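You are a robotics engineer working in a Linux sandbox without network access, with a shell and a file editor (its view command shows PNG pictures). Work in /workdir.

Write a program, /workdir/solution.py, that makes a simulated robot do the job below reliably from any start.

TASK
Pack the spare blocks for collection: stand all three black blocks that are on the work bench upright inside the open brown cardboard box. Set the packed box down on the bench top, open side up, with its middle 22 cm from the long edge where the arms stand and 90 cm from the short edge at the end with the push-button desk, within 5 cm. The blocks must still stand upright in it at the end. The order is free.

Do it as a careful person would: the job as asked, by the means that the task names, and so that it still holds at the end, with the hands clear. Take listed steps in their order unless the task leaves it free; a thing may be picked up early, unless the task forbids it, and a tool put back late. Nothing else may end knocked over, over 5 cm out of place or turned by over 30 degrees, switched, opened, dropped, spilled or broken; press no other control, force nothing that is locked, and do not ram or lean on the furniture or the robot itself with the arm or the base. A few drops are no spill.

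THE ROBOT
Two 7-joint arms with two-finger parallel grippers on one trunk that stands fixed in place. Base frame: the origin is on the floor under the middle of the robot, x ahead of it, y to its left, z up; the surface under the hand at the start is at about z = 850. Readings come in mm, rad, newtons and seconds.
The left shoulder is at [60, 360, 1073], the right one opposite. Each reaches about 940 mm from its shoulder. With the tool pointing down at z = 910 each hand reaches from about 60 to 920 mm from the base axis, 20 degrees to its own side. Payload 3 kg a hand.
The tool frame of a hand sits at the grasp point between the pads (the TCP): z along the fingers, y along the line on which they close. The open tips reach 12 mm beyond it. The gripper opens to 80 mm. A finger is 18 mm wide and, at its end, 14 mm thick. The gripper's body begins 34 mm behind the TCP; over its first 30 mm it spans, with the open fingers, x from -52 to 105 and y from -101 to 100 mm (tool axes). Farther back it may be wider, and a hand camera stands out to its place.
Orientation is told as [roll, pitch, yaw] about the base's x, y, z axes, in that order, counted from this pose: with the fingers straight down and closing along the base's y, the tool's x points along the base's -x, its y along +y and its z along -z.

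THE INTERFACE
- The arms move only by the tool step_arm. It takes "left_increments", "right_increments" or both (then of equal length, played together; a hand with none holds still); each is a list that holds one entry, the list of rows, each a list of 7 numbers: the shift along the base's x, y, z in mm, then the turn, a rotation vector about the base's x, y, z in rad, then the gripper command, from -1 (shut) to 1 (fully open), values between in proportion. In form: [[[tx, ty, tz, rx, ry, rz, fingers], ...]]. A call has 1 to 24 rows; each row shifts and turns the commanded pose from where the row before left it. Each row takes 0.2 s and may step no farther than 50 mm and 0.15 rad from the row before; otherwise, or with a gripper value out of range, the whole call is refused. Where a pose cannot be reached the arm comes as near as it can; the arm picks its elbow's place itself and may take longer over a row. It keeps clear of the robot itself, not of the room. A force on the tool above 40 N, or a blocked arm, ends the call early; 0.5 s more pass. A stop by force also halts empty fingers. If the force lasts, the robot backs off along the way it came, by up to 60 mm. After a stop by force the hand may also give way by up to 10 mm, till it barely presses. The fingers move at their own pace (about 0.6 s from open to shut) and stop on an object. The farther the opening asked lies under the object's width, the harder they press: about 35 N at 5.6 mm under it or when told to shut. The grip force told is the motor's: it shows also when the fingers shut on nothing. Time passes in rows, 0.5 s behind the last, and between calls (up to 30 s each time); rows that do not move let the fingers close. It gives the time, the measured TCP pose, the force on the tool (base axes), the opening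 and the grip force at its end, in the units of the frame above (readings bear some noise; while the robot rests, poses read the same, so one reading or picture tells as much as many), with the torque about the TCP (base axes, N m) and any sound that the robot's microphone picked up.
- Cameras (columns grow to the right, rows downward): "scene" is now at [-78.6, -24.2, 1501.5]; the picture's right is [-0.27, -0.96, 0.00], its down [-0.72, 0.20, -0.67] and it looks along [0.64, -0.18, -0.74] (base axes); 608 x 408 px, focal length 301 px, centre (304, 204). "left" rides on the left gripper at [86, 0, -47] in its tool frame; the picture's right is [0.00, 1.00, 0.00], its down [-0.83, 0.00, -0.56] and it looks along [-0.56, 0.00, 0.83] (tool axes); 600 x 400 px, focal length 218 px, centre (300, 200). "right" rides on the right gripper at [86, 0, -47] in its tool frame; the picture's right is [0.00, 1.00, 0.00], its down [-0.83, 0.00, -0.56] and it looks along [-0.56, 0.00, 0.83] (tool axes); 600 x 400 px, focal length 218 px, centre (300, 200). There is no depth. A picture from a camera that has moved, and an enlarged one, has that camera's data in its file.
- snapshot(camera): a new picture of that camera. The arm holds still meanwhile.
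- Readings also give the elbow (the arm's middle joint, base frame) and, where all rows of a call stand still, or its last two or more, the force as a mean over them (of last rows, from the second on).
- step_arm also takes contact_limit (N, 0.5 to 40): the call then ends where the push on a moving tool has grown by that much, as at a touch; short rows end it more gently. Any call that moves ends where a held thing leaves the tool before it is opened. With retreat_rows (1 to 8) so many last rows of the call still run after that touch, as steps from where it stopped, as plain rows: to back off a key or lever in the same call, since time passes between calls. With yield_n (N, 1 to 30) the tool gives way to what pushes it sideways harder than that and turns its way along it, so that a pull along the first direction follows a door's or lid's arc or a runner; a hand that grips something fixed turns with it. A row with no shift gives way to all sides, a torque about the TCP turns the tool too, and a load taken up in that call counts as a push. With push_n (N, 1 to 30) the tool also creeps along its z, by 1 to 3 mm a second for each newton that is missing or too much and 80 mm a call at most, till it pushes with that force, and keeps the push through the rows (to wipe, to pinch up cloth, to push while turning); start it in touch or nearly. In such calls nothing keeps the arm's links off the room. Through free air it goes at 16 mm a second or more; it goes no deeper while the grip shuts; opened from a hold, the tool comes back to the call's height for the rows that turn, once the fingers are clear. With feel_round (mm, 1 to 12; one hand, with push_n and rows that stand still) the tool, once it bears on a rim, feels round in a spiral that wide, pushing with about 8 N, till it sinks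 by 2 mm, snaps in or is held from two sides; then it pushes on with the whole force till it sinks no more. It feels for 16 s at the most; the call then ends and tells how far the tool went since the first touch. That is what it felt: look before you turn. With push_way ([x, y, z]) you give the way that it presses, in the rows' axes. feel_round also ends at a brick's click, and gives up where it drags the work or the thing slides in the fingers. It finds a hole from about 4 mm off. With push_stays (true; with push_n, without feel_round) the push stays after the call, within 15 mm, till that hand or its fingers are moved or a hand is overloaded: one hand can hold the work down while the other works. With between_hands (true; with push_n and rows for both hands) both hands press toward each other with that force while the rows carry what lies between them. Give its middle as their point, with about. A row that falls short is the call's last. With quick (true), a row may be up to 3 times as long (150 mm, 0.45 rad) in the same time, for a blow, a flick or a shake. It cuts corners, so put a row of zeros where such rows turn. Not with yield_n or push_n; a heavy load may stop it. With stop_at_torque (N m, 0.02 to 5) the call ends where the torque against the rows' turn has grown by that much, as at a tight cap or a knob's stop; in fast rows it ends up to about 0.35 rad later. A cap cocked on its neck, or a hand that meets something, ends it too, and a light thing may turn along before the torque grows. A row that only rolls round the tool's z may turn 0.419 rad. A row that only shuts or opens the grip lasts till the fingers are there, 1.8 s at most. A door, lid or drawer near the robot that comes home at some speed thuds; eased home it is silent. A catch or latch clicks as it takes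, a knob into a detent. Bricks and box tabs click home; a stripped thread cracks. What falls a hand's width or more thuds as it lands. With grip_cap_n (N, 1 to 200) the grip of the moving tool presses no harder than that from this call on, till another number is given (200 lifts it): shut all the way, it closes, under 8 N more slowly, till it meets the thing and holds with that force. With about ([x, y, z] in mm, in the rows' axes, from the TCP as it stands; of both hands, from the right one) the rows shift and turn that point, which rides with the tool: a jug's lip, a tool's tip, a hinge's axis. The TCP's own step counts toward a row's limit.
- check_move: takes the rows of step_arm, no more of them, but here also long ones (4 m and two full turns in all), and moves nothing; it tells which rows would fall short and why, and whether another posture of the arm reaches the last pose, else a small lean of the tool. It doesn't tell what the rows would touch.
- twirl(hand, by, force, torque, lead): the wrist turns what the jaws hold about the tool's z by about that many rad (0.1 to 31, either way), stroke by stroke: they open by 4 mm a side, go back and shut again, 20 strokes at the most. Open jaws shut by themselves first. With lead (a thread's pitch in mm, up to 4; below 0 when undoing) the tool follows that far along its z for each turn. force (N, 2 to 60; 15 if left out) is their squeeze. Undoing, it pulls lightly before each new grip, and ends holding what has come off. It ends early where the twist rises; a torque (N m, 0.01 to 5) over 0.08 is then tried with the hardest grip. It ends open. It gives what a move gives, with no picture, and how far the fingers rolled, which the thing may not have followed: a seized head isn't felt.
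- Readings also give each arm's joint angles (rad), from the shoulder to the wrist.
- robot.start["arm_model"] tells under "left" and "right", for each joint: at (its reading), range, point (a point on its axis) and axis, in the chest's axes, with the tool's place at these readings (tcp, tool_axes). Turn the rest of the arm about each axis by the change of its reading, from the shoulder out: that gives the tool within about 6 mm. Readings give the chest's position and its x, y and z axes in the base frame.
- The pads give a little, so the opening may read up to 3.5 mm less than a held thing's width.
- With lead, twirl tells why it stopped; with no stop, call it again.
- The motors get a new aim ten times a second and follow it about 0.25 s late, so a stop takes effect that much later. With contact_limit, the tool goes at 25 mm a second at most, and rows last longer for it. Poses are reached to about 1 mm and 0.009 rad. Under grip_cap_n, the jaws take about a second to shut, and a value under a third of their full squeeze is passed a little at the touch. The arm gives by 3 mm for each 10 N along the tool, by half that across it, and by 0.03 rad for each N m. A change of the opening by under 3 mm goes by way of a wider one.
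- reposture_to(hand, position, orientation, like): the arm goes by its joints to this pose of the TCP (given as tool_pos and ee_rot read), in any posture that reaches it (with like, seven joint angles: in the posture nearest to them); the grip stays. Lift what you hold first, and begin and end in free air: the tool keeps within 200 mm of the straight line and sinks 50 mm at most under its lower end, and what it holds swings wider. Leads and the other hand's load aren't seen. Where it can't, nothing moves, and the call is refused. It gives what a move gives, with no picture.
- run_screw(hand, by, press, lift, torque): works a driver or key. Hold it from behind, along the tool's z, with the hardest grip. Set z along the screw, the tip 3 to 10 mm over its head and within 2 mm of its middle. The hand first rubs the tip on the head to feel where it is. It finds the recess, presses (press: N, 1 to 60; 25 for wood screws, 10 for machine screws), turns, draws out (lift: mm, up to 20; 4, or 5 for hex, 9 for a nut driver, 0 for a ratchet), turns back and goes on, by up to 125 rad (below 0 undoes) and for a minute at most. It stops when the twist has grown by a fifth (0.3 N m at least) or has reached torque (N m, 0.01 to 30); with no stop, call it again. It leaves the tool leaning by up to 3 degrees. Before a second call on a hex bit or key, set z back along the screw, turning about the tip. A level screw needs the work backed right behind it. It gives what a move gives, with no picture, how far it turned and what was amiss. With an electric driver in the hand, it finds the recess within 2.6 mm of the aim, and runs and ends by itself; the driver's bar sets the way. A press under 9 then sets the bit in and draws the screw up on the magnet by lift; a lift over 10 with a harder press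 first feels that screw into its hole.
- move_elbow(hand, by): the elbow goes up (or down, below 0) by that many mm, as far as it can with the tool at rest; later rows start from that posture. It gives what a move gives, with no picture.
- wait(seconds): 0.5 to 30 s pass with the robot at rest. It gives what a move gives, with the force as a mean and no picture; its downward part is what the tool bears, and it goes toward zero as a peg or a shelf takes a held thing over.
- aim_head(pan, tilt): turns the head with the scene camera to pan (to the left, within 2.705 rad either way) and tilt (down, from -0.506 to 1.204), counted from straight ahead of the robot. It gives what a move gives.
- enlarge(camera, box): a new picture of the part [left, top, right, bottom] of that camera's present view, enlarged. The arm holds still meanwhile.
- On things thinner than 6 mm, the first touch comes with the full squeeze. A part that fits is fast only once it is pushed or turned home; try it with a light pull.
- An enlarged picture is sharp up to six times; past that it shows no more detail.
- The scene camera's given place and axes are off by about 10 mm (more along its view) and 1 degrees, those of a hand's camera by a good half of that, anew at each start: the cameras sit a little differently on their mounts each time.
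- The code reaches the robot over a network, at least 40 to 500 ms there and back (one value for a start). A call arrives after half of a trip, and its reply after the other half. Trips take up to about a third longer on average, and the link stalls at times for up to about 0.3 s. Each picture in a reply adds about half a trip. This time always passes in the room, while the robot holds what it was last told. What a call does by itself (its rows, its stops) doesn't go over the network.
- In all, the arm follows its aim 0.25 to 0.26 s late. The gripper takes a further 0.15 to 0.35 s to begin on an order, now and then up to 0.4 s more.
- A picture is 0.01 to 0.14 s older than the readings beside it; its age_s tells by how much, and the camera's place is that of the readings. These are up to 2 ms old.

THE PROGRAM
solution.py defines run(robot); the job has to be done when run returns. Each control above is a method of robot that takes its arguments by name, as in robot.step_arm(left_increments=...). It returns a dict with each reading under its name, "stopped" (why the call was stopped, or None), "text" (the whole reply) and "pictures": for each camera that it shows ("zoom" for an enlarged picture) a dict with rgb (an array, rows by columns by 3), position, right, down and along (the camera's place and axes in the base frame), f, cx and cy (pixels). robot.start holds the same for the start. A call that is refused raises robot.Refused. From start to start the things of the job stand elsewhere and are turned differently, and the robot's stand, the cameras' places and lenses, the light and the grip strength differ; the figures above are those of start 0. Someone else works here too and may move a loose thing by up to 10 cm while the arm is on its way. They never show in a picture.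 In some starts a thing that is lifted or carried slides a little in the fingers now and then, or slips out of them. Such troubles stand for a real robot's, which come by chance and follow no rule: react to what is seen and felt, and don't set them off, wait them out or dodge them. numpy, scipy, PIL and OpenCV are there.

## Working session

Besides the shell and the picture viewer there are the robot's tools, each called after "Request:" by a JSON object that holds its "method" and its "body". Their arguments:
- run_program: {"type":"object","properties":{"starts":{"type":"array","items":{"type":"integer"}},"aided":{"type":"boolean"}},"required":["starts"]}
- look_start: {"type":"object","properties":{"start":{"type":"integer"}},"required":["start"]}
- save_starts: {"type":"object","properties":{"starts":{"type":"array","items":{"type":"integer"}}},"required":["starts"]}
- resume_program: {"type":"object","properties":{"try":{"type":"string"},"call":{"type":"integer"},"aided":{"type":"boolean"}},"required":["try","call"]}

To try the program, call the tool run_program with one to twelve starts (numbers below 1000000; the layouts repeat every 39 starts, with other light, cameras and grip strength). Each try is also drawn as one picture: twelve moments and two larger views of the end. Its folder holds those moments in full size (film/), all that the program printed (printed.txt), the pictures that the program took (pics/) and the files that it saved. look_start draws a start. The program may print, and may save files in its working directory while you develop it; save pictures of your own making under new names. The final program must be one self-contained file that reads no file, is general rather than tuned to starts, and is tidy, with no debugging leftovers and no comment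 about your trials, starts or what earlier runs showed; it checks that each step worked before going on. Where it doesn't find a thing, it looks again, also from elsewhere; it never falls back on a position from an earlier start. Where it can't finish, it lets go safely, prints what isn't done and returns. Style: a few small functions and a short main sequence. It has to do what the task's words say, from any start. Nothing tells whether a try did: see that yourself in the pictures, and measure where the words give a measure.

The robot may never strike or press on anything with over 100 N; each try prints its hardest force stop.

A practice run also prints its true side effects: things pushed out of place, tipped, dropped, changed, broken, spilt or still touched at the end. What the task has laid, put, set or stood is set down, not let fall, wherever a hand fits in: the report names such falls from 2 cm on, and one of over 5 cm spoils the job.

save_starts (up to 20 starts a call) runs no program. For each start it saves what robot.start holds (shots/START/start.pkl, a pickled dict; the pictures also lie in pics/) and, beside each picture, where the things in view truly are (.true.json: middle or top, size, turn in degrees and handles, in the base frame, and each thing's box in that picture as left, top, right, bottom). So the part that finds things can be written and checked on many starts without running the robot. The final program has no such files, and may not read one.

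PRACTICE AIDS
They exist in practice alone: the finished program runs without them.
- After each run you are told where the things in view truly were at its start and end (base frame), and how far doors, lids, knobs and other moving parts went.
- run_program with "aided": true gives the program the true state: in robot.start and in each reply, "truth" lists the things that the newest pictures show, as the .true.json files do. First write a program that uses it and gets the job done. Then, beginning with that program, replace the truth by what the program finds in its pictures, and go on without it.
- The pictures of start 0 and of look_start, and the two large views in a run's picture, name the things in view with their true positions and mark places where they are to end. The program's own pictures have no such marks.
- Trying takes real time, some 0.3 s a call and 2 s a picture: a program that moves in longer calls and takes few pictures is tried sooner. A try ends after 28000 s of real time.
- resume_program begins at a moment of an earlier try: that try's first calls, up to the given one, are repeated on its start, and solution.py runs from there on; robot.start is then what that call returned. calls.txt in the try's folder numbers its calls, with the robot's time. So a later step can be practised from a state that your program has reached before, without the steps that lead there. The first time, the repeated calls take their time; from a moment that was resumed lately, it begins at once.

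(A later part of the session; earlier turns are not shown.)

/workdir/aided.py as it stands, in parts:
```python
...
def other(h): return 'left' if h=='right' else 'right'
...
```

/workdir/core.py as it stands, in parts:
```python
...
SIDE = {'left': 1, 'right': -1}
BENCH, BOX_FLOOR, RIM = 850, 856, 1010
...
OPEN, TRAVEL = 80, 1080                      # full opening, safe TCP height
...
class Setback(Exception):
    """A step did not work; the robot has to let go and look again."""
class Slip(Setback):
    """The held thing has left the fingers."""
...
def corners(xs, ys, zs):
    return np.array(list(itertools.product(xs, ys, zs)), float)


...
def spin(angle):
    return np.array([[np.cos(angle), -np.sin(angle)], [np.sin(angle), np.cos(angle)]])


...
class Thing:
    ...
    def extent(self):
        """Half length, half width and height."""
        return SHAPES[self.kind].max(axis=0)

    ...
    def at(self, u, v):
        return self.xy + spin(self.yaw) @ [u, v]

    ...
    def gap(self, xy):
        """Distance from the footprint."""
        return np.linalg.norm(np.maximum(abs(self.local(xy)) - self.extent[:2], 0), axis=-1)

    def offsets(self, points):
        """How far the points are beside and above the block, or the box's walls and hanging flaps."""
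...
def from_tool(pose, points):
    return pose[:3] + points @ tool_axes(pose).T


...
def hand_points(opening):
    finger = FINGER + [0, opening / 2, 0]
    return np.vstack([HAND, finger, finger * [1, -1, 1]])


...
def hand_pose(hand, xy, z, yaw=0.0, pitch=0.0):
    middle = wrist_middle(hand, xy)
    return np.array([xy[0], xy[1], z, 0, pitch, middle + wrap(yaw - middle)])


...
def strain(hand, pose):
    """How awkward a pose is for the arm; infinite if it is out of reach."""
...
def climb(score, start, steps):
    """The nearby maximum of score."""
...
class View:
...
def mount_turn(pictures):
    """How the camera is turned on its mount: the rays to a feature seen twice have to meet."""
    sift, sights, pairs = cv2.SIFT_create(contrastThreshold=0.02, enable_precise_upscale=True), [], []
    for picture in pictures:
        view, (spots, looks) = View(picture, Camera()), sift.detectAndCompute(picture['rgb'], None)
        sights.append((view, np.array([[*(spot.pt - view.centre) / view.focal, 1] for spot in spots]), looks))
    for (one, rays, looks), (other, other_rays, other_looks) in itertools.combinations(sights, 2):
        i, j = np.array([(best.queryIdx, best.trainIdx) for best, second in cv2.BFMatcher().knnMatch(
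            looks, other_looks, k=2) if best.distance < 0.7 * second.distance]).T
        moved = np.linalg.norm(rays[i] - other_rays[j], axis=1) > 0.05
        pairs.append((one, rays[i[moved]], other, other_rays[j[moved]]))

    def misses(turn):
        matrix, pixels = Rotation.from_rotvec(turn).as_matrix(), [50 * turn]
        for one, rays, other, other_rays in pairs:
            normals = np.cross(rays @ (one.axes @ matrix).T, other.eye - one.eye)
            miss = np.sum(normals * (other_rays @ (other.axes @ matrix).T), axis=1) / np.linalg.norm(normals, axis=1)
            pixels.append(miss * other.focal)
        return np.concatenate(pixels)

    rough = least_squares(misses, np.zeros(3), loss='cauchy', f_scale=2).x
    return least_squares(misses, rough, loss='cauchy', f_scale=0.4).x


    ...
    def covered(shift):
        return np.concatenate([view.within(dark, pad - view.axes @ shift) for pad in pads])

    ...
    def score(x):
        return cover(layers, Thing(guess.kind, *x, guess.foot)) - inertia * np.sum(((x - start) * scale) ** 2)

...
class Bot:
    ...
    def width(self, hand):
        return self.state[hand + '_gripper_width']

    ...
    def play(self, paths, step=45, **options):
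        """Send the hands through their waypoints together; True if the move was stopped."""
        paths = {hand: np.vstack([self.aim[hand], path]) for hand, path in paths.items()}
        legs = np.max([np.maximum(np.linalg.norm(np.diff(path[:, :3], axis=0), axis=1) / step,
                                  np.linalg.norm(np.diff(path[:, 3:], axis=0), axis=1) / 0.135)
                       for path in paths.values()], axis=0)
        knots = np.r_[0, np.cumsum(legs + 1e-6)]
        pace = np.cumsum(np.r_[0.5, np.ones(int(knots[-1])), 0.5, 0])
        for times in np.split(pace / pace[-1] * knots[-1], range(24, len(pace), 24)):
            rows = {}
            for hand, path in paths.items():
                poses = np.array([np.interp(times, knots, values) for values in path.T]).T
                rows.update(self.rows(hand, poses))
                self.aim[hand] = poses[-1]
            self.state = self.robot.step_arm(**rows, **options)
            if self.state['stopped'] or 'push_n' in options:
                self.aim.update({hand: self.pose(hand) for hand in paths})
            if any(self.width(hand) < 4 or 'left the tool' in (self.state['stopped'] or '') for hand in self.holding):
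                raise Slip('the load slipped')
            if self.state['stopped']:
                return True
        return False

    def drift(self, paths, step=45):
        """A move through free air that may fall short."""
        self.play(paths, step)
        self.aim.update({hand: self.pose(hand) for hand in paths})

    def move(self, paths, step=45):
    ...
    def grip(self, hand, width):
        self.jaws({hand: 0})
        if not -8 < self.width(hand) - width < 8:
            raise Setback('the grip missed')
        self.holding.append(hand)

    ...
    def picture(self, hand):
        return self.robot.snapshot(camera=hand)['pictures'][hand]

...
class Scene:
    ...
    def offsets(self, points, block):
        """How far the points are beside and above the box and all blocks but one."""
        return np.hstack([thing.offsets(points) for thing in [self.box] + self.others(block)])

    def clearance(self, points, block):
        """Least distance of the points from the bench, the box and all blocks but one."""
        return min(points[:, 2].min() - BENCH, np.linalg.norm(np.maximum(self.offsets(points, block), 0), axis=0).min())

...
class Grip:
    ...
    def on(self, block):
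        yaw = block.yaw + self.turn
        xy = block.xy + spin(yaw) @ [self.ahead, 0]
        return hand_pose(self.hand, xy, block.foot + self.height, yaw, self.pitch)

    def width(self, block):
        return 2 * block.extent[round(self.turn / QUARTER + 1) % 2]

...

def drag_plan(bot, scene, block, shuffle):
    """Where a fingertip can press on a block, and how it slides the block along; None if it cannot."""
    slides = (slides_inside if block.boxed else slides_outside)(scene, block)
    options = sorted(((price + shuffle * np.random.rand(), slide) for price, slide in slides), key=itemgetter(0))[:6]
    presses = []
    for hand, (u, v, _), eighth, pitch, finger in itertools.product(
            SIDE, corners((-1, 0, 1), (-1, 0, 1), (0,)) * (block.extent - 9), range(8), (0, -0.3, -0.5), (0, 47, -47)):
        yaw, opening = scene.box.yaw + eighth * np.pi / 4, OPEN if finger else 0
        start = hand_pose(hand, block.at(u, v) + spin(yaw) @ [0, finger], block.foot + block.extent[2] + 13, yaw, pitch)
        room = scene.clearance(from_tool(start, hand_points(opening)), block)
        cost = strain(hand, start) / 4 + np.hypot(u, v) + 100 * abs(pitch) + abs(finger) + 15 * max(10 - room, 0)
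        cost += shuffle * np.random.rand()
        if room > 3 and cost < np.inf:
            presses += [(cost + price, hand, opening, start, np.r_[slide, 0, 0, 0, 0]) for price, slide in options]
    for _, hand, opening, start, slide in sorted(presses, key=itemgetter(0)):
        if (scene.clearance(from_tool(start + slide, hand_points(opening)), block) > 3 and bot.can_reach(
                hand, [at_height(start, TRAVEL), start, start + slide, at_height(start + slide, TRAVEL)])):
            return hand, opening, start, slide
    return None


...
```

```bash
cd /workdir; cat fuzz.py; grep -A14 -E '^[0-9]+ False' fz1.txt | cut -c1-220 | head -120
```

```text
# offline: the main loop on an ideal world with slips and noise, to find loops and dead ends
import sys
from simplan import *
def overlap(sc,b,new):
    P=new.place(lattice(*zip(new.extent*[-1,-1,0],new.extent*[1,1,0])))
    if any(o.gap(P).min()<2 for o in sc.others(b)): return True
    L=abs(sc.box.local(P))
    return not (L<INNER-2).all() if new.boxed else sc.box.gap(P).min()<2
def land(sc,b,xy,spread,rs):
    for _ in range(300):
        p=xy+rs.randn(2)*spread; kind=rs.choice(['upright','flat','on edge'],p=[.35,.6,.05])
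        new=Thing(kind,*p,rs.rand()*2*np.pi,BOX_FLOOR if (abs(sc.box.local(p))<INNER).all() else BENCH)
        if not overlap(sc,b,new) and 25<p[0]-sc.corner[0]<330+300*new.boxed: return new
        spread+=0.5
    return b
def episode(seed):
    rs=np.random.RandomState(seed); sc=None
    while not sc: sc=layout(rs.randint(26))
    out=[]; drags=misses=0
    for n in range(50):
        if drags>7: break
        sc.stood&={sc.slot_of(b) for b in sc.blocks}
        if len(sc.stood)==3: return True,out
        wanted=[b for _,bs in wishes(sc) for b in bs]
        if not wanted:
            old,sc.box=sc.box,sc.packing_way()[-1]; sc.box=replace(sc.box,x=sc.box.x+rs.randn()*3,y=sc.box.y+rs.randn()*3); out.append('BOX')
            sc.blocks=[Thing(b.kind,*sc.box.at(*old.local(b.xy)),b.yaw+sc.box.yaw-old.yaw,b.foot) if b.boxed else b for b in sc.blocks]
        elif m:=best_move(B(),sc,300*misses):
            b=m.block; sc.stood.discard(sc.slot_of(b)); drags=misses=0
            if rs.rand()<SLIP:
                i=rs.randint(len(m.path)//2)*2; u=rs.rand(); p=m.path[i]*u+m.path[i+1]*(1-u)
                new=land(sc,b,p[:2],20+0.25*(p[2]-m.end[2]),rs); out.append(f'slip{b}>{new}')
            else:
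                t=m.target; new=replace(t,x=t.x+rs.randn()*3,y=t.y+rs.randn()*3,yaw=t.yaw+rs.randn()*0.05); sc.stood|={sc.slot_of(t)}-{None}; out.append(f'{b}>{t}')
            sc.blocks=sc.others(b)+[new]
        else:
            drags+=1
            for b in wanted:
                if w:=drag_plan(B(),sc,b,60*(drags-1)):
                    new=b
                    for u in np.linspace(0,1,10):
                        c=replace(b,x=b.x+u*w[3][0],y=b.y+u*w[3][1])
                        if u and overlap(sc,b,c): break
                        new=c
                    sc.blocks=sc.others(b)+[new]; out.append(f'drag{b}>{new}'); break
            else:
                out.append(f'STUCK {sc.box} {sc.blocks}'); misses+=1
                if misses>1: pickle.dump(sc,open(f'/tmp/fz{seed}.pkl','wb')); return False,out
    out.append(f'END {sc.box} {sc.blocks}'); pickle.dump(sc,open(f'/tmp/fz{seed}.pkl','wb')); return False,out
SLIP=0.3
for seed in range(int(sys.argv[1]),int(sys.argv[2])) if __name__=='__main__' else ():
    t0=time.process_time(); ok,out=episode(seed)
    print(seed,ok,len(out),'slips',sum(o[:4]=='slip' for o in out),'drags',sum(o[:4]=='drag' for o in out),f'{time.process_time()-t0:.0f}s',flush=True)
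    if not ok or len(out)>10+3*sum(o[:4]=='slip' for o in out): print('    '+'\n    '.join(out),flush=True)
416 False 19 slips 3 drags 9 11s
    <upright 456 -254 110>><upright 490 -490 180>
    <upright 524 29 72>><upright 520 315 0>
    BOX
    <upright 498 -348 144>><upright 607 -82 180 in>
    slip<upright 526 315 1>><upright 538 35 327 in>
    <upright 608 -79 176 in>><upright 520 -350 180>
    drag<upright 538 35 327 in>><upright 563 -46 327 in>
    <upright 563 -46 327 in>><upright 519 -46 0 in>
    slip<upright 517 -350 174>><flat 526 -345 177>
    slip<upright 485 -490 177>><upright 507 27 113 in>
    drag<upright 507 27 113 in>><upright 526 16 113 in>
    drag<upright 526 16 113 in>><upright 526 16 113 in>
    drag<upright 526 16 113 in>><upright 526 16 113 in>
    drag<upright 526 16 113 in>><upright 526 16 113 in>
--
421 False 29 slips 10 drags 8 16s
    <upright 326 -462 87>><upright 420 -575 0>
    <upright 303 -240 -155>><upright 390 -400 180>
    <upright 377 -97 73>><upright 420 230 0>
    BOX
    slip<upright 386 -400 181>><upright 353 -324 328>
    slip<upright 423 230 -1>><upright 445 247 54>
    slip<upright 445 247 54>><on edge 553 -30 238 in>
    <on edge 553 -30 238 in>><on edge 420 370 90>
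    slip<upright 415 -575 -1>><flat 407 -539 221>
    slip<on edge 419 373 90>><upright 404 412 295>
    slip<upright 404 412 295>><flat 526 146 248>
    <flat 407 -539 221>><flat 390 -715 -90>
    slip<flat 388 -718 -88>><flat 368 -731 202>
    slip<flat 368 -731 202>><flat 354 -737 88>
--
569 False 51 slips 18 drags 3 23s
    slip<upright 417 170 -98>><on edge 399 317 209>
    <on edge 399 317 209>><on edge 470 555 90>
    <upright 455 -165 -67>><upright 470 -425 180>
    <upright 321 -64 -89>><upright 470 -285 180>
    BOX
    slip<upright 469 -284 180>><upright 454 -235 5>
    <upright 467 -432 180>><upright 603 15 180 in>
    <on edge 474 557 92>><upright 474 557 92>
    <upright 475 559 92>><upright 603 87 180 in>
    <upright 454 -235 5>><upright 470 -285 0>
    slip<upright 469 -282 0>><upright 510 -10 201 in>
    slip<upright 602 84 180 in>><flat 470 359 1>
    <upright 599 15 180 in>><upright 470 -285 180>
    drag<upright 510 -10 201 in>><upright 535 34 201 in>
--
570 False 32 slips 9 drags 10 27s
    slip<upright 651 -272 -148>><upright 587 -311 168>
    <upright 587 -311 168>><upright 520 -420 180>
    <upright 383 252 -24>><upright 490 455 0>
    <upright 414 -47 21>><upright 520 315 0>
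    BOX
    slip<upright 520 -424 180>><upright 541 -401 95>
    slip<upright 541 -401 95>><upright 467 -297 150>
    slip<upright 520 311 1>><upright 530 254 358>
    slip<upright 530 254 358>><flat 526 -43 84 in>
    drag<flat 526 -43 84 in>><flat 556 -50 84 in>
    <flat 556 -50 84 in>><flat 490 -665 -90>
    <upright 491 455 -2>><upright 600 -14 0 in>
    <flat 488 -664 -92>><upright 488 -664 -2>
    slip<upright 486 -667 -5>><flat 623 -366 26>
```

```bash
cd /workdir; cat simplan.py; cat lg.sh; ls runs | tail -40; nproc
```

```text
# offline: play the planner on the true layouts with a fake reach check
import json,glob,sys
from rep import *
class B:
    def can_reach(s,hand,path): return all(250<np.linalg.norm(wrist(p)-[60,360*SIDE[hand],1073])<803 for p in path)
def layout(s):
    T={}
    for f in glob.glob(f'shots/{s}/**/*.true.json',recursive=True):
        J=json.load(open(f)); J=J if isinstance(J,list) else [v for v in J.values() if isinstance(v,list)][0]
        for t in J: T[t['name'],tuple(t.get('centre',t.get('top',[0])))]=t
    be=[t for (k,_),t in T.items() if k=='work bench']
    if not be: return
    c=np.array(be[0]['top'][:2])-[420,1100]
    bl=[Thing('upright',*p[:2],np.radians(t['yaw'])) for (k,p),t in T.items() if k=='black block' and p[0]-c[0]<800]
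    bx=[Thing('box',*p[:2],QUARTER+wrap(np.radians(t['yaw'])-QUARTER,np.pi)) for (k,p),t in T.items() if k=='open cardboard box']
    return Scene(bx[0],bl,c,set())
if __name__=='__main__':
  for s in map(int,sys.argv[1:]):
    sc=layout(s)
    if not sc: continue
    line=f'{s}:'
    for _ in range(12):
        t0=time.process_time(); done=False
        for kind,blocks in wishes(sc):
            ms=[plan(B(),sc,b,kind(sc,b),0) for b in blocks]
            if any(ms):
                m=min(filter(None,ms)); sc.blocks=sc.others(m.block)+[m.target]; sc.stood|={sc.slot_of(m.target)}-{None}
                line+=f" {kind.__name__[:4]}{(m.block.xy-sc.corner).round()}>{(m.target.xy-sc.corner).round()}{[round(p[2]-m.end[2]) for p in m.path[::2]]}L{m.path[1][0]-sc.corner[0]:.0f}{'P' if m.grip.pitch else ''}{'W' if m.grip.width(m.block)>50 else ''} {time.process_time()-t0:.1f}s" if kind is parking else f" pack{'P' if m.grip.pitch else ''}{'W' if m.grip.width(m.block)>50 else ''}"; done=True; break
            elif blocks: line+=' STUCK'
        if not done:
            if len(sc.stood)==3: break
            sc.box=sc.packing_way()[-1]; line+=' BOX'
    print(line.replace('. ',',').replace(' .','').replace('.]',']'),flush=True)
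#!/bin/bash
for r in "$@"; do echo == $r; grep -v '^ *\.$' runs/$r/printed.txt | sed -e 's/stopped in row \([0-9]*\) (\([a-z]*\) hand): /r\1 /; s/; the commanded.*//; s/array//g; s/  */ /g; s/cpu [0-9.]*$//' | awk '/SURVEY/ && !/WRONG/ {sub(/\|.*/,"")} {print}' | cut -c1-${W:-230}; done
012_start2
013_start0
013_start2
013_start5
014_start0
014_start2
014_start5
015_start1
015_start23
015_start25
015_start3
015_start4
016_start1
017_start1
018_start1
018_start3
019_start12
019_start17
019_start22
020_start18
020_start6
020_start7
021_start22
022_start22
023_start22
024_start22
025_start10
025_start11
025_start8
025_start9
026_start13
027_start13
028_start13
029_start13
030_start14
030_start15
030_start16
031_start15
032_start13
032_start16
2
```

```bash
cd /workdir; awk '/^[0-9]+ /{p=($2=="False")} p' fz1.txt | cut -c1-200 | grep -B8 -E 'END|STUCK' | head -90
```

```text
    drag<upright 507 27 113 in>><upright 526 16 113 in>
    drag<upright 526 16 113 in>><upright 526 16 113 in>
    drag<upright 526 16 113 in>><upright 526 16 113 in>
    drag<upright 526 16 113 in>><upright 526 16 113 in>
    drag<upright 526 16 113 in>><upright 526 16 113 in>
    drag<upright 526 16 113 in>><upright 526 16 113 in>
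    drag<upright 526 16 113 in>><upright 526 16 113 in>
    drag<upright 526 16 113 in>><upright 526 16 113 in>
    END <box 563 -46 90> [<upright 521 -45 -2 in>, <flat 526 -345 177>, <upright 526 16 113 in>]
--
    drag<flat 532 -83 27 in>><flat 542 -89 27 in>
    drag<flat 542 -89 27 in>><flat 556 -97 27 in>
    drag<flat 556 -97 27 in>><flat 561 -100 27 in>
    drag<flat 561 -100 27 in>><flat 565 -103 27 in>
    drag<flat 565 -103 27 in>><flat 565 -103 27 in>
    drag<flat 565 -103 27 in>><flat 565 -103 27 in>
    drag<flat 565 -103 27 in>><flat 565 -103 27 in>
    drag<flat 565 -103 27 in>><flat 565 -103 27 in>
    END <box 565 -103 90> [<upright 353 -324 328>, <upright 615 -149 4 in>, <flat 565 -103 27 in>]
--
    <flat 483 -506 118>><upright 483 -506 208>
    slip<upright 487 -504 206>><flat 508 -184 213>
    drag<flat 508 -184 213>><flat 508 -284 213>
    slip<flat 508 -284 213>><flat 452 -352 295>
    slip<flat 452 -352 295>><flat 427 -423 42>
    <flat 427 -423 42>><flat 470 -460 -90>
    <flat 470 -461 -90>><upright 470 -461 -0>
    <upright 469 -459 -3>><upright 603 15 0 in>
    END <box 559 51 90> [<upright 599 91 180 in>, <upright 521 52 -4 in>, <upright 599 12 -4 in>]
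--
    drag<flat 612 30 6 in>><flat 612 8 6 in>
    drag<flat 508 -16 63 in>><flat 508 -16 63 in>
    drag<flat 612 8 6 in>><flat 612 2 6 in>
    drag<flat 508 -16 63 in>><flat 508 -16 63 in>
    drag<flat 612 2 6 in>><flat 612 2 6 in>
    drag<flat 508 -16 63 in>><flat 508 -16 63 in>
    drag<flat 612 2 6 in>><flat 612 2 6 in>
    drag<flat 508 -16 63 in>><flat 508 -16 63 in>
    END <box 556 -50 90> [<upright 520 -388 6>, <flat 612 2 6 in>, <flat 508 -16 63 in>]
```

```bash
cd /workdir; awk 'length>116 {print FILENAME":"NR": "length": "$0}' core.py; wc core.py; python -m pyflakes core.py 2>&1 | head; python - <<'E'
import ast,re
s=open('core.py').read(); t=ast.parse(s)
names=[n.name for n in ast.walk(t) if isinstance(n,(ast.FunctionDef,ast.ClassDef))]+[x.id for n in t.body if isinstance(n,ast.Assign) for tt in n.targets for x in ast.walk(tt) if isinstance(x,ast.Name)]
for n in names:
    if len(re.findall(r'\b'+n+r'\b',s))<2: print('unused',n)
print(sorted(((n.end_lineno-n.lineno+1,n.name) for n in ast.walk(t) if isinstance(n,ast.FunctionDef)),reverse=True)[:14], len(names))
E
```

```text
core.py:209: 126:         self.axes = np.c_[picture['right'], picture['down'], picture['along']] @ Rotation.from_rotvec(camera.turn).as_matrix()
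core.py:277: 117:             miss = np.sum(normals * (other_rays @ (other.axes @ matrix).T), axis=1) / np.linalg.norm(normals, axis=1)
core.py:294: 121:     shift = climb(lambda shift: covered(shift).sum(), max(corners(*[(-8, 0, 8)] * 3), key=lambda s: covered(s).sum()), 4)
core.py:487: 118:             if any(self.width(hand) < 4 or 'left the tool' in (self.state['stopped'] or '') for hand in self.holding):
core.py:628: 120:         return min(points[:, 2].min() - BENCH, np.linalg.norm(np.maximum(self.offsets(points, block), 0), axis=0).min())
core.py:645: 121:             block.x < self.corner[0] + 130 or way[-1].gap(block.xy) < 115 or min(box.gap(block.xy) for box in way) < 70)]
core.py:806: 119:         return (strain(grip.hand, grip.on(block)) + 600 * abs(grip.pitch) + 8 * grip.width(block) + 3 * abs(grip.ahead)
core.py:855: 117:     options = sorted(((price + shuffle * np.random.rand(), slide) for price, slide in slides), key=itemgetter(0))[:6]
core.py:858: 119:             SIDE, corners((-1, 0, 1), (-1, 0, 1), (0,)) * (block.extent - 9), range(8), (0, -0.3, -0.5), (0, 47, -47)):
core.py:860: 120:         start = hand_pose(hand, block.at(u, v) + spin(yaw) @ [0, finger], block.foot + block.extent[2] + 13, yaw, pitch)
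core.py:978: 119:         options = [[(hand, u, v, turn)] for hand, u, v, turn in itertools.product(SIDE, (0,), (117, -117), (0, np.pi))]
 1065  6082 49511 core.py
python3.13: No module named pyflakes
[(31, 'plan'), (29, 'pack_and_deliver'), (26, 'carry_box'), (22, 'route'), (22, 'play'), (22, 'mount_turn'), (21, 'calibrate'), (19, 'take'), (19, 'drag_plan'), (19, '__init__'), (18, 'wishes'), (18, 'transfer'), (18, 'arrange'), (17, 'survey')] 152
```

```bash
cd /workdir; cp core.py core_v4.py; cat ed.py; cat > /tmp/e1.py <<'E'
s=open('/workdir/core.py').read()
def rep(a,b):
    global s
    assert s.count(a)==1,(s.count(a),a)
    s=s.replace(a,b)
rep("""        self.axes = np.c_[picture['right'], picture['down'], picture['along']] @ Rotation.from_rotvec(camera.turn).as_matrix()
""","""        given = np.c_[picture['right'], picture['down'], picture['along']]
        self.axes = given @ Rotation.from_rotvec(camera.turn).as_matrix()
""")
rep("""        i, j = np.array([(best.queryIdx, best.trainIdx) for best, second in cv2.BFMatcher().knnMatch(
            looks, other_looks, k=2) if best.distance < 0.7 * second.distance]).T
""","""        matches = cv2.BFMatcher().knnMatch(looks, other_looks, k=2)
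        i, j = np.array([(best.queryIdx, best.trainIdx) for best, second in matches
                         if best.distance < 0.7 * second.distance], int).reshape(-1, 2).T
""")
rep("""            miss = np.sum(normals * (other_rays @ (other.axes @ matrix).T), axis=1) / np.linalg.norm(normals, axis=1)
            pixels.append(miss * other.focal)
""","""            miss = np.sum(normals * (other_rays @ (other.axes @ matrix).T), axis=1)
            pixels.append(miss / np.linalg.norm(normals, axis=1) * other.focal)
""")
rep("""    shift = climb(lambda shift: covered(shift).sum(), max(corners(*[(-8, 0, 8)] * 3), key=lambda s: covered(s).sum()), 4)
""","""    def score(shift):
        return covered(shift).sum()

    shift = climb(score, max(corners(*[(-8, 0, 8)] * 3), key=score), 4)
""")
rep("""            if self.state['stopped'] or 'push_n' in options:
                self.aim.update({hand: self.pose(hand) for hand in paths})
            if any(self.width(hand) < 4 or 'left the tool' in (self.state['stopped'] or '') for hand in self.holding):
                raise Slip('the load slipped')
            if self.state['stopped']:
                return True
        return False
""","""            stop = self.state['stopped'] or ''
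            if stop or 'push_n' in options:
                self.accept(paths)
            if any(self.width(hand) < 4 or 'left the tool' in stop for hand in self.holding):
                raise Slip('the load slipped')
            if stop:
                return True
        return False

    def accept(self, hands):
        \"\"\"Take the hands' measured poses as their aims.\"\"\"
        self.aim.update({hand: self.pose(hand) for hand in hands})
""")
rep("""        self.play(paths, step)
        self.aim.update({hand: self.pose(hand) for hand in paths})
""","""        self.play(paths, step)
        self.accept(paths)
""")
rep("""            self.aim.update({hand: self.pose(hand) for hand in paths})
            raise Setback('an arm did not arrive')
""","""            self.accept(paths)
            raise Setback('an arm did not arrive')
""")
rep("""        return min(points[:, 2].min() - BENCH, np.linalg.norm(np.maximum(self.offsets(points, block), 0), axis=0).min())
""","""        distances = np.linalg.norm(np.maximum(self.offsets(points, block), 0), axis=0)
        return min(points[:, 2].min() - BENCH, distances.min())
""")
rep("""            block.x < self.corner[0] + 130 or way[-1].gap(block.xy) < 115 or min(box.gap(block.xy) for box in way) < 70)]
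""","""            block.x < self.corner[0] + 130 or way[-1].gap(block.xy) < 115
            or any(box.gap(block.xy) < 70 for box in way))]
""")
rep("""        return (strain(grip.hand, grip.on(block)) + 600 * abs(grip.pitch) + 8 * grip.width(block) + 3 * abs(grip.ahead)
                + 60 * max(14 - room, 0) + shuffle * np.random.rand())
""","""        insecurity = 600 * abs(grip.pitch) + 8 * grip.width(block) + 3 * abs(grip.ahead)
        return strain(grip.hand, grip.on(block)) + insecurity + 60 * max(14 - room, 0) + shuffle * np.random.rand()
""")
rep("""    slides = (slides_inside if block.boxed else slides_outside)(scene, block)
    options = sorted(((price + shuffle * np.random.rand(), slide) for price, slide in slides), key=itemgetter(0))[:6]
    presses = []
    for hand, (u, v, _), eighth, pitch, finger in itertools.product(
            SIDE, corners((-1, 0, 1), (-1, 0, 1), (0,)) * (block.extent - 9), range(8), (0, -0.3, -0.5), (0, 47, -47)):
        yaw, opening = scene.box.yaw + eighth * np.pi / 4, OPEN if finger else 0
        start = hand_pose(hand, block.at(u, v) + spin(yaw) @ [0, finger], block.foot + block.extent[2] + 13, yaw, pitch)
        room = scene.clearance(from_tool(start, hand_points(opening)), block)
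        cost = strain(hand, start) / 4 + np.hypot(u, v) + 100 * abs(pitch) + abs(finger) + 15 * max(10 - room, 0)
        cost += shuffle * np.random.rand()
        if room > 3 and cost < np.inf:
            presses += [(cost + price, hand, opening, start, np.r_[slide, 0, 0, 0, 0]) for price, slide in options]
    for _, hand, opening, start, slide in sorted(presses, key=itemgetter(0)):
""","""    def shuffled(options):
        return sorted(((price + shuffle * np.random.rand(), *rest) for price, *rest in options), key=itemgetter(0))

    slides = shuffled((slides_inside if block.boxed else slides_outside)(scene, block))[:6]
    ways = [(cost + price, *press, np.r_[slide, 0, 0, 0, 0])
            for cost, *press in shuffled(presses(scene, block)) for price, slide in slides]
    for _, hand, opening, start, slide in sorted(ways, key=itemgetter(0)):
""")
rep("""def drag_plan(bot""",'''def presses(scene, block):
    """Ways to put one fingertip, or both, on a block: price, hand, opening and pose."""
    spots, z = corners((-1, 0, 1), (-1, 0, 1), (0,)) * (block.extent - 9), block.foot + block.extent[2] + 13
    yaws = scene.box.yaw + np.arange(8) * np.pi / 4
    for hand, (u, v, _), yaw, pitch, finger in itertools.product(SIDE, spots, yaws, (0, -0.3, -0.5), (0, 47, -47)):
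        pose, opening = hand_pose(hand, block.at(u, v) + spin(yaw) @ [0, finger], z, yaw, pitch), OPEN * bool(finger)
        room = scene.clearance(from_tool(pose, hand_points(opening)), block)
        price = strain(hand, pose) / 4 + np.hypot(u, v) + 100 * abs(pitch) + abs(finger) + 15 * max(10 - room, 0)
        if room > 3 and price < np.inf:
            yield price, hand, opening, pose


def drag_plan(bot''')
rep("""        options = [[(hand, u, v, turn)] for hand, u, v, turn in itertools.product(SIDE, (0,), (117, -117), (0, np.pi))]
""","""        options = [[hold] for hold in itertools.product(SIDE, (0,), (117, -117), (0, np.pi))]
""")
open('/workdir/core.py','w').write(s)
E
python /tmp/e1.py; awk 'length>118 {print FILENAME":"NR": "length": "$0}' core.py; pkill -f fuzz.py; OMP_NUM_THREADS=1 timeout 400 python fuzz.py 416 422 | grep -E '^[0-9]'; cat core.py tail.py > solution.py
```

```text
class F:
    def __init__(s,name): s.name=name; s.s=open(name).read()
    def rep(s,a,b):
        assert s.s.count(a)==1,(s.s.count(a),a); s.s=s.s.replace(a,b)
    def between(s,a,b,new):
        assert s.s.count(a)==1,(s.s.count(a),a)
        i=s.s.index(a); j=s.s.index(b,i); s.s=s.s[:i]+new+s.s[j:]
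    def save(s): open(s.name,'w').write(s.s)
416 False 19 slips 3 drags 9 11s
417 True 7 slips 1 drags 0 3s
418 True 9 slips 2 drags 0 6s
419 True 11 slips 4 drags 0 3s
420 True 6 slips 0 drags 0 2s
421 False 29 slips 10 drags 8 22s
```

Request:
{"method": "run_program", "body": {"starts": [19,20,21,24], "aided": true}}

```text
start 19: the program ran to its end; ended at 400 s after 225 calls; force stops 0; side effects: none; picture: runs/033_start19/film.png
truly, at the start (base frame, mm): black block middle [501.0, 120.0, 898.0], turned -126.0 degrees; black block middle [417.0, -7.0, 898.0], turned 159.0 degrees; black block middle [404.0, -291.0, 898.0], turned -60.0 degrees; open cardboard box middle [655.0, -185.0, 930.0], turned 81.0 degrees; work bench top [710.0, 100.0, 850.0], turned -90.0 degrees; plug gauge middle [542.0, 335.0, 856.0], turned -78.0 degrees; pivot bush middle [652.0, -442.0, 863.0], turned -90.0 degrees; pivot bush middle [648.0, -472.0, 863.0], turned -70.0 degrees; pivot bush middle [678.0, -458.0, 863.0], turned -50.0 degrees; parts bin middle [710.0, -470.0, 885.0], turned -90.0 degrees; pivot bush middle [677.0, -503.0, 864.0], turned -76.0 degrees; pivot bush middle [724.0, -490.0, 864.0], turned 34.0 degrees
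truly, at the end (base frame, mm): black block middle [468.0, -99.0, 904.0], turned -179.0 degrees; ship carton top [511.0, -98.0, 856.0], turned 90.0 degrees; black block middle [557.0, -63.0, 904.0], turned -180.0 degrees; black block middle [559.0, -132.0, 904.0], turned 0.0 degrees; open cardboard box middle [513.0, -96.0, 930.0], turned 90.0 degrees; work bench top [710.0, 100.0, 850.0], turned -90.0 degrees; plug gauge middle [542.0, 335.0, 856.0], turned -78.0 degrees
truly, parts that move: parts scale tare button slides from 0 (shut) to 2 (open) mm: -0 at the start, -0 to -0 on the way, -0 at the end; line start button slides from 0 (shut) to 4 (open) mm: -0 at the start, -0 to -0 on the way, -0 at the end; stop button slides from 0 (shut) to 4 (open) mm: -0 at the start, -0 to -0 on the way, -0 at the end; reset button slides from 0 (shut) to 4 (open) mm: -0 at the start, -0 to -0 on the way, -0 at the end; emergency stop button slides from 0 (shut) to 7 (open) mm: 0 at the start, 0 to 0 on the way, 0 at the end; far belt button slides from 0 (shut) to 4 (open) mm: -0 at the start, -0 to -0 on the way, -0 at the end; top bench drawer slides from 0 (shut) to 420 (open) mm: 0 at the start, 0 to 0 on the way, 0 at the end
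                                                                                                                                                                                                                                                                                                                                                                                                                                                                                                                                                                                                                                                                                                                                                                                                                                                                                                                                                                                                                                                                                                                                                                                                                                                                                                                                                                                                                                                                                                                                                                                                                                                                                                                                                                                                                                                                                                                                                                                                                                                                                                                                                                                                                                                                                                                                                                                                                                                                                                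                                                                                                  .

start 20: the program ran to its end; ended at 412 s after 224 calls; force stops 0; side effects: none; picture: runs/033_start20/film.png
truly, at the start (base frame, mm): black block middle [309.0, 146.0, 898.0], turned 5.0 degrees; ship carton top [561.0, -52.0, 856.0], turned 111.0 degrees; black block middle [324.0, -119.0, 898.0], turned 179.0 degrees; black block middle [506.0, -337.0, 898.0], turned -70.0 degrees; open cardboard box middle [563.0, -49.0, 930.0], turned 111.0 degrees; work bench top [660.0, 150.0, 850.0], turned -90.0 degrees; pivot bush middle [602.0, -392.0, 863.0], turned -90.0 degrees; pivot bush middle [598.0, -422.0, 863.0], turned -70.0 degrees; pivot bush middle [628.0, -408.0, 863.0], turned -50.0 degrees; parts bin middle [660.0, -420.0, 885.0], turned -90.0 degrees; pivot bush middle [627.0, -453.0, 864.0], turned -76.0 degrees; pivot bush middle [672.0, -384.0, 864.0], turned -131.0 degrees; pivot bush middle [674.0, -439.0, 864.0], turned 34.0 degrees; line start button middle [675.0, -575.0, 943.0], slid to -0.0 (shut 0.0, open 4.0); far belt button middle [765.0, -575.0, 943.0], slid to -0.0 (shut 0.0, open 4.0); cap screw middle [821.0, -408.0, 859.0], turned 20.0 degrees
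truly, at the end (base frame, mm): black block middle [510.0, -15.0, 904.0], turned -1.0 degrees; ship carton top [461.0, -50.0, 856.0], turned 90.0 degrees; black block middle [505.0, -86.0, 904.0], turned -180.0 degrees; black block middle [419.0, -49.0, 904.0], turned 0.0 degrees; open cardboard box middle [464.0, -48.0, 930.0], turned 90.0 degrees; work bench top [660.0, 150.0, 850.0], turned -90.0 degrees; plug gauge middle [539.0, 385.0, 856.0], turned -78.0 degrees
truly, parts that move: line start button slides from 0 (shut) to 4 (open) mm: -0 at the start, -0 to -0 on the way, -0 at the end; far belt button slides from 0 (shut) to 4 (open) mm: -0 at the start, -0 to -0 on the way, -0 at the end; stop button slides from 0 (shut) to 4 (open) mm: -0 at the start, -0 to -0 on the way, -0 at the end; parts scale tare button slides from 0 (shut) to 2 (open) mm: -0 at the start, -0 to -0 on the way, -0 at the end; reset button slides from 0 (shut) to 4 (open) mm: -0 at the start, -0 to -0 on the way, -0 at the end; emergency stop button slides from 0 (shut) to 7 (open) mm: 0 at the start, 0 to 0 on the way, 0 at the end; near belt button slides from 0 (shut) to 4 (open) mm: -0 at the start, -0 to -0 on the way, -0 at the end
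                                                                                                                                                                                                                                                                                                                                                                                                                                                                                                                                                                                                                                                                                                                                                                                                                                                                                                                                                                                                                                                                                                                                                                                                                                                                                                                                                                                                                                                                                                                                                                                                                                                                                                                                                                                                                                                                                                                                                                                                                                                                                                                                                                                                                                                                                                                                                                                                                                                                                                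                                                                                                  .

start 21: the program ran to its end; ended at 396 s after 224 calls; force stops 0; side effects: none; picture: runs/033_start21/film.png
truly, at the start (base frame, mm): black block middle [383.0, 252.0, 898.0], turned -24.0 degrees; black block middle [414.0, -47.0, 898.0], turned 21.0 degrees; black block middle [651.0, -272.0, 898.0], turned -148.0 degrees; open cardboard box middle [777.0, -41.0, 930.0], turned -13.0 degrees; work bench top [760.0, 150.0, 850.0], turned -90.0 degrees; pivot bush middle [702.0, -392.0, 863.0], turned -90.0 degrees; pivot bush middle [698.0, -422.0, 863.0], turned -70.0 degrees; pivot bush middle [728.0, -408.0, 863.0], turned -50.0 degrees; pivot bush middle [727.0, -453.0, 864.0], turned -76.0 degrees; parts bin middle [760.0, -420.0, 885.0], turned -90.0 degrees; pivot bush middle [772.0, -385.0, 864.0], turned -131.0 degrees; pivot bush middle [774.0, -440.0, 864.0], turned 34.0 degrees; line start button middle [775.0, -575.0, 943.0], slid to -0.0 (shut 0.0, open 4.0); plug gauge middle [676.0, 439.0, 856.0], turned -78.0 degrees; stop button middle [775.0, -670.0, 943.0], slid to -0.0 (shut 0.0, open 4.0)
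truly, at the end (base frame, mm): black block middle [603.0, -10.0, 904.0], turned 0.0 degrees; ship carton top [560.0, -49.0, 856.0], turned -89.0 degrees; black block middle [602.0, -84.0, 904.0], turned 0.0 degrees; black block middle [516.0, -52.0, 904.0], turned 0.0 degrees; open cardboard box middle [557.0, -51.0, 930.0], turned -89.0 degrees; work bench top [760.0, 150.0, 850.0], turned -90.0 degrees; plug gauge middle [676.0, 439.0, 856.0], turned -78.0 degrees
truly, parts that move: line start button slides from 0 (shut) to 4 (open) mm: -0 at the start, -0 to -0 on the way, -0 at the end; stop button slides from 0 (shut) to 4 (open) mm: -0 at the start, -0 to -0 on the way, -0 at the end; parts scale tare button slides from 0 (shut) to 2 (open) mm: -0 at the start, -0 to -0 on the way, -0 at the end; reset button slides from 0 (shut) to 4 (open) mm: -0 at the start, -0 to -0 on the way, -0 at the end; far belt button slides from 0 (shut) to 4 (open) mm: -0 at the start, -0 to -0 on the way, -0 at the end; emergency stop button slides from 0 (shut) to 7 (open) mm: 0 at the start, 0 to 0 on the way, 0 at the end; line direction switch turns from -40 (shut) to 40 (open) degrees: -40 at the start, -40 to -40 on the way, -40 at the end; ram switch turns from -40 (shut) to 40 (open) degrees: -40 at the start, -40 to -40 on the way, -40 at the end
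                                                                                                                                                                                                                                                                                                                                                                                                                                                                                                                                                                                                                                                                                                                                                                                                                                                                                                                                                                                                                                                                                                                                                                                                                                                                                                                                                                                                                                                                                                                                                                                                                                                                                                                                                                                                                                                                                                                                                                                                                                                                                                                                                                                                                                                                                                                                                                                                                                                                                                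                                                                                                  .

start 24: the program ran to its end; ended at 364 s after 224 calls; force stops 0; side effects: none; picture: runs/033_start24/film.png
truly, at the start (base frame, mm): black block middle [411.0, 139.0, 898.0], turned 33.0 degrees; black block middle [369.0, 47.0, 898.0], turned 138.0 degrees; black block middle [328.0, -187.0, 898.0], turned -91.0 degrees; open cardboard box middle [679.0, -78.0, 930.0], turned -67.0 degrees; work bench top [710.0, 150.0, 850.0], turned -90.0 degrees; pivot bush middle [652.0, -392.0, 863.0], turned -90.0 degrees; pivot bush middle [648.0, -422.0, 863.0], turned -70.0 degrees; pivot bush middle [678.0, -408.0, 863.0], turned -50.0 degrees; pivot bush middle [677.0, -453.0, 864.0], turned -76.0 degrees; pivot bush middle [722.0, -384.0, 864.0], turned -131.0 degrees; parts bin middle [710.0, -420.0, 885.0], turned -90.0 degrees; pivot bush middle [724.0, -439.0, 864.0], turned 34.0 degrees; line start button middle [725.0, -575.0, 943.0], slid to -0.0 (shut 0.0, open 4.0); plug gauge middle [626.0, 427.0, 856.0], turned -78.0 degrees; far belt button middle [815.0, -575.0, 943.0], slid to -0.0 (shut 0.0, open 4.0); stop button middle [725.0, -670.0, 943.0], slid to -0.0 (shut 0.0, open 4.0)
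truly, at the end (base frame, mm): black block middle [468.0, -49.0, 904.0], turned 0.0 degrees; ship carton top [512.0, -47.0, 856.0], turned -90.0 degrees; black block middle [555.0, -13.0, 904.0], turned 180.0 degrees; black block middle [553.0, -84.0, 904.0], turned -180.0 degrees; open cardboard box middle [509.0, -49.0, 930.0], turned -90.0 degrees; work bench top [710.0, 150.0, 850.0], turned -90.0 degrees; plug gauge middle [626.0, 427.0, 856.0], turned -78.0 degrees
truly, parts that move: line start button slides from 0 (shut) to 4 (open) mm: -0 at the start, -0 to -0 on the way, -0 at the end; far belt button slides from 0 (shut) to 4 (open) mm: -0 at the start, -0 to -0 on the way, -0 at the end; stop button slides from 0 (shut) to 4 (open) mm: -0 at the start, -0 to -0 on the way, -0 at the end; parts scale tare button slides from 0 (shut) to 2 (open) mm: -0 at the start, -0 to -0 on the way, -0 at the end; reset button slides from 0 (shut) to 4 (open) mm: -0 at the start, -0 to -0 on the way, -0 at the end; emergency stop button slides from 0 (shut) to 7 (open) mm: 0 at the start, 0 to 0 on the way, 0 at the end; top bench drawer slides from 0 (shut) to 420 (open) mm: 0 at the start, 0 to 0 on the way, 0 at the end
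                                                                                                                                                                                                                                                                                                                                                                                                                                                                                                                                                                                                                                                                                                                                                                                                                                                                                                                                                                                                                                                                                                                                                                                                                                                                                                                                                                                                                                                                                                                                                                                                                                                                                                                                                                                                                                                                                                                                                                                                                                                                                                                                                                                                                                                                                                                                                                                                                                                                                                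                                                                                                  .
```

Request:
{"method": "run_program", "body": {"starts": [39,40,42,45], "aided": true}}

```text
start 39: the program ran to its end; ended at 383 s after 197 calls; force stops 0; side effects: none; picture: runs/034_start39/film.png
truly, at the start (base frame, mm): black block middle [377.0, 217.0, 898.0], turned 18.0 degrees; black block middle [335.0, -4.0, 898.0], turned 124.0 degrees; black block middle [428.0, -347.0, 898.0], turned 17.0 degrees; open cardboard box middle [748.0, 18.0, 930.0], turned -148.0 degrees; work bench top [710.0, 150.0, 850.0], turned -90.0 degrees; pivot bush middle [652.0, -392.0, 863.0], turned -90.0 degrees; pivot bush middle [648.0, -422.0, 863.0], turned -70.0 degrees; pivot bush middle [678.0, -408.0, 863.0], turned -50.0 degrees; parts bin middle [710.0, -420.0, 885.0], turned -90.0 degrees; plug gauge middle [626.0, 416.0, 856.0], turned -78.0 degrees; pivot bush middle [722.0, -384.0, 864.0], turned -131.0 degrees; pivot bush middle [677.0, -453.0, 864.0], turned -76.0 degrees; pivot bush middle [724.0, -439.0, 864.0], turned 34.0 degrees; line start button middle [725.0, -575.0, 943.0], slid to -0.0 (shut 0.0, open 4.0); far belt button middle [815.0, -575.0, 943.0], slid to -0.0 (shut 0.0, open 4.0); stop button middle [725.0, -670.0, 943.0], slid to -0.0 (shut 0.0, open 4.0)
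truly, at the end (base frame, mm): black block middle [470.0, -49.0, 904.0], turned -180.0 degrees; ship carton top [512.0, -48.0, 856.0], turned -90.0 degrees; black block middle [558.0, -12.0, 904.0], turned 179.0 degrees; black block middle [558.0, -85.0, 904.0], turned 0.0 degrees; open cardboard box middle [510.0, -50.0, 930.0], turned -90.0 degrees; work bench top [710.0, 150.0, 850.0], turned -90.0 degrees; plug gauge middle [626.0, 416.0, 856.0], turned -78.0 degrees
truly, parts that move: line start button slides from 0 (shut) to 4 (open) mm: -0 at the start, -0 to -0 on the way, -0 at the end; far belt button slides from 0 (shut) to 4 (open) mm: -0 at the start, -0 to -0 on the way, -0 at the end; stop button slides from 0 (shut) to 4 (open) mm: -0 at the start, -0 to -0 on the way, -0 at the end; parts scale tare button slides from 0 (shut) to 2 (open) mm: -0 at the start, -0 to -0 on the way, -0 at the end; reset button slides from 0 (shut) to 4 (open) mm: -0 at the start, -0 to -0 on the way, -0 at the end; emergency stop button slides from 0 (shut) to 7 (open) mm: 0 at the start, 0 to 0 on the way, 0 at the end; top bench drawer slides from 0 (shut) to 420 (open) mm: 0 at the start, 0 to 0 on the way, 0 at the end
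                                                                                                                                                                                                                                                                                                                                                                                                                                                                                                                                                                                                                                                                                                                                                                                                                                                                                                                                                                                                                                                                                                                                                                                                                                                                                                                                                                                                                                                                                                                                                                                                                                                                                                                                                                                                                                                                                                                                                                                                                                                                                                                                                                                                                                                                                                                                                                                                                                                                                                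                                                                                                  .

start 40: the program ran to its end; ended at 491 s after 285 calls; force stops 0; side effects: none; picture: runs/034_start40/film.png
truly, at the start (base frame, mm): black block middle [379.0, 75.0, 898.0], turned 0.0 degrees; black block middle [282.0, -3.0, 898.0], turned -37.0 degrees; black block middle [456.0, -157.0, 898.0], turned 177.0 degrees; open cardboard box middle [732.0, -56.0, 930.0], turned 59.0 degrees; work bench top [660.0, 100.0, 850.0], turned -90.0 degrees; pivot bush middle [602.0, -442.0, 863.0], turned -90.0 degrees; pivot bush middle [628.0, -458.0, 863.0], turned -50.0 degrees; pivot bush middle [598.0, -472.0, 863.0], turned -70.0 degrees; pivot bush middle [672.0, -434.0, 864.0], turned -131.0 degrees; parts bin middle [660.0, -470.0, 885.0], turned -90.0 degrees; pivot bush middle [627.0, -503.0, 864.0], turned -76.0 degrees; pivot bush middle [674.0, -489.0, 864.0], turned 34.0 degrees; plug gauge middle [619.0, 335.0, 856.0], turned -78.0 degrees; line start button middle [675.0, -625.0, 943.0], slid to -0.0 (shut 0.0, open 4.0); cap screw middle [821.0, -458.0, 859.0], turned 20.0 degrees; far belt button middle [765.0, -625.0, 943.0], slid to -0.0 (shut 0.0, open 4.0)
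truly, at the end (base frame, mm): black block middle [427.0, -102.0, 904.0], turned -180.0 degrees; ship carton top [463.0, -100.0, 856.0], turned 90.0 degrees; black block middle [507.0, -66.0, 904.0], turned 0.0 degrees; black block middle [509.0, -138.0, 904.0], turned 180.0 degrees; open cardboard box middle [466.0, -97.0, 930.0], turned 90.0 degrees; work bench top [660.0, 100.0, 850.0], turned -90.0 degrees; plug gauge middle [619.0, 335.0, 856.0], turned -78.0 degrees
truly, parts that move: line start button slides from 0 (shut) to 4 (open) mm: -0 at the start, -0 to -0 on the way, -0 at the end; far belt button slides from 0 (shut) to 4 (open) mm: -0 at the start, -0 to -0 on the way, -0 at the end; parts scale tare button slides from 0 (shut) to 2 (open) mm: -0 at the start, -0 to -0 on the way, -0 at the end; stop button slides from 0 (shut) to 4 (open) mm: -0 at the start, -0 to -0 on the way, -0 at the end; reset button slides from 0 (shut) to 4 (open) mm: -0 at the start, -0 to -0 on the way, -0 at the end; emergency stop button slides from 0 (shut) to 7 (open) mm: 0 at the start, 0 to 0 on the way, 0 at the end; top bench drawer slides from 0 (shut) to 420 (open) mm: 0 at the start, 0 to 0 on the way, 0 at the end; middle bench drawer slides from 0 (shut) to 420 (open) mm: 0 at the start, 0 to 0 on the way, 0 at the end
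                                                                                                                                                                                                                                                                                                                                                                                                                                                                                                                                                                                                                                                                                                                                                                                                                                                                                                                                                                                                                                                                                                                                                                                                                                                                                                                                                                                                                                                                                                                                                                                                                                                                                                                                                                                                                                                                                                                                                                                                                                                                                                                                                                                                                                                                                                                                                                                                                                                                                                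                                                                                                  .

start 42: the program ran to its end; ended at 359 s after 224 calls; force stops 0; side effects: none; picture: runs/034_start42/film.png
truly, at the start (base frame, mm): black block middle [328.0, 245.0, 898.0], turned -72.0 degrees; black block middle [399.0, 40.0, 898.0], turned -145.0 degrees; black block middle [554.0, -41.0, 898.0], turned -4.0 degrees; open cardboard box middle [791.0, 4.0, 930.0], turned -103.0 degrees; work bench top [710.0, 150.0, 850.0], turned -90.0 degrees; plug gauge middle [626.0, 495.0, 856.0], turned -78.0 degrees; pivot bush middle [652.0, -392.0, 863.0], turned -90.0 degrees; pivot bush middle [678.0, -408.0, 863.0], turned -50.0 degrees; pivot bush middle [648.0, -422.0, 863.0], turned -70.0 degrees; parts bin middle [710.0, -420.0, 885.0], turned -90.0 degrees; parts scale tare button middle [644.0, 585.0, 869.0], slid to -0.0 (shut 0.0, open 2.0); pivot bush middle [677.0, -453.0, 864.0], turned -76.0 degrees; pivot bush middle [724.0, -440.0, 864.0], turned 34.0 degrees; cap screw middle [871.0, -408.0, 859.0], turned 20.0 degrees; parts scale middle [730.0, 640.0, 859.0], turned -90.0 degrees
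truly, at the end (base frame, mm): black block middle [464.0, -44.0, 904.0], turned 179.0 degrees; ship carton top [511.0, -46.0, 856.0], turned -90.0 degrees; black block middle [553.0, -82.0, 904.0], turned -179.0 degrees; black block middle [555.0, -8.0, 904.0], turned 0.0 degrees; open cardboard box middle [508.0, -48.0, 930.0], turned -90.0 degrees; work bench top [710.0, 150.0, 850.0], turned -90.0 degrees; plug gauge middle [626.0, 495.0, 856.0], turned -78.0 degrees
truly, parts that move: parts scale tare button slides from 0 (shut) to 2 (open) mm: -0 at the start, -0 to -0 on the way, -0 at the end; line start button slides from 0 (shut) to 4 (open) mm: -0 at the start, -0 to -0 on the way, -0 at the end; stop button slides from 0 (shut) to 4 (open) mm: -0 at the start, -0 to -0 on the way, -0 at the end; reset button slides from 0 (shut) to 4 (open) mm: -0 at the start, -0 to -0 on the way, -0 at the end; emergency stop button slides from 0 (shut) to 7 (open) mm: 0 at the start, 0 to 0 on the way, 0 at the end; far belt button slides from 0 (shut) to 4 (open) mm: -0 at the start, -0 to -0 on the way, -0 at the end; top bench drawer slides from 0 (shut) to 420 (open) mm: 0 at the start, 0 to 0 on the way, 0 at the end
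                                                                                                                                                                                                                                                                                                                                                                                                                                                                                                                                                                                                                                                                                                                                                                                                                                                                                                                                                                                                                                                                                                                                                                                                                                                                                                                                                                                                                                                                                                                                                                                                                                                                                                                                                                                                                                                                                                                                                                                                                                                                                                                                                                                                                                                                                                                                                                                                                                                                                                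                                                                                                  .

start 45: the program ran to its end; ended at 402 s after 224 calls; force stops 0; side effects: none; picture: runs/034_start45/film.png
truly, at the start (base frame, mm): black block middle [398.0, 106.0, 898.0], turned -113.0 degrees; black block middle [370.0, -54.0, 898.0], turned -97.0 degrees; black block middle [570.0, -261.0, 898.0], turned 163.0 degrees; open cardboard box middle [708.0, 21.0, 930.0], turned -55.0 degrees; plug gauge middle [626.0, 441.0, 856.0], turned -78.0 degrees; pivot bush middle [652.0, -392.0, 863.0], turned -90.0 degrees; pivot bush middle [648.0, -422.0, 863.0], turned -70.0 degrees; pivot bush middle [678.0, -408.0, 863.0], turned -50.0 degrees; parts bin middle [710.0, -420.0, 885.0], turned -90.0 degrees; pivot bush middle [677.0, -453.0, 864.0], turned -76.0 degrees; pivot bush middle [724.0, -439.0, 864.0], turned 34.0 degrees; parts scale tare button middle [644.0, 585.0, 869.0], slid to -0.0 (shut 0.0, open 2.0); line start button middle [725.0, -575.0, 943.0], slid to -0.0 (shut 0.0, open 4.0)
truly, at the end (base frame, mm): black block middle [558.0, -16.0, 904.0], turned 0.0 degrees; ship carton top [512.0, -49.0, 856.0], turned -90.0 degrees; black block middle [557.0, -90.0, 904.0], turned -180.0 degrees; black block middle [475.0, -53.0, 904.0], turned 0.0 degrees; open cardboard box middle [510.0, -51.0, 930.0], turned -90.0 degrees; work bench top [710.0, 150.0, 850.0], turned -90.0 degrees; plug gauge middle [626.0, 441.0, 856.0], turned -78.0 degrees
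truly, parts that move: parts scale tare button slides from 0 (shut) to 2 (open) mm: -0 at the start, -0 to -0 on the way, -0 at the end; line start button slides from 0 (shut) to 4 (open) mm: -0 at the start, -0 to -0 on the way, -0 at the end; stop button slides from 0 (shut) to 4 (open) mm: -0 at the start, -0 to -0 on the way, -0 at the end; reset button slides from 0 (shut) to 4 (open) mm: -0 at the start, -0 to -0 on the way, -0 at the end; emergency stop button slides from 0 (shut) to 7 (open) mm: 0 at the start, 0 to 0 on the way, 0 at the end; far belt button slides from 0 (shut) to 4 (open) mm: -0 at the start, -0 to -0 on the way, -0 at the end
                                                                                                                                                                                                                                                                                                                                                                                                                                                                                                                                                                                                                                                                                                                                                                                                                                                                                                                                                                                                                                                                                                                                                                                                                                                                                                                                                                                                                                                                                                                                                                                                                                                                                                                                                                                                        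                                                                                                                                                                                                                                                                                                                                                                                                                                                                                                                                                                                                                                                                                                                                                                                          .
```

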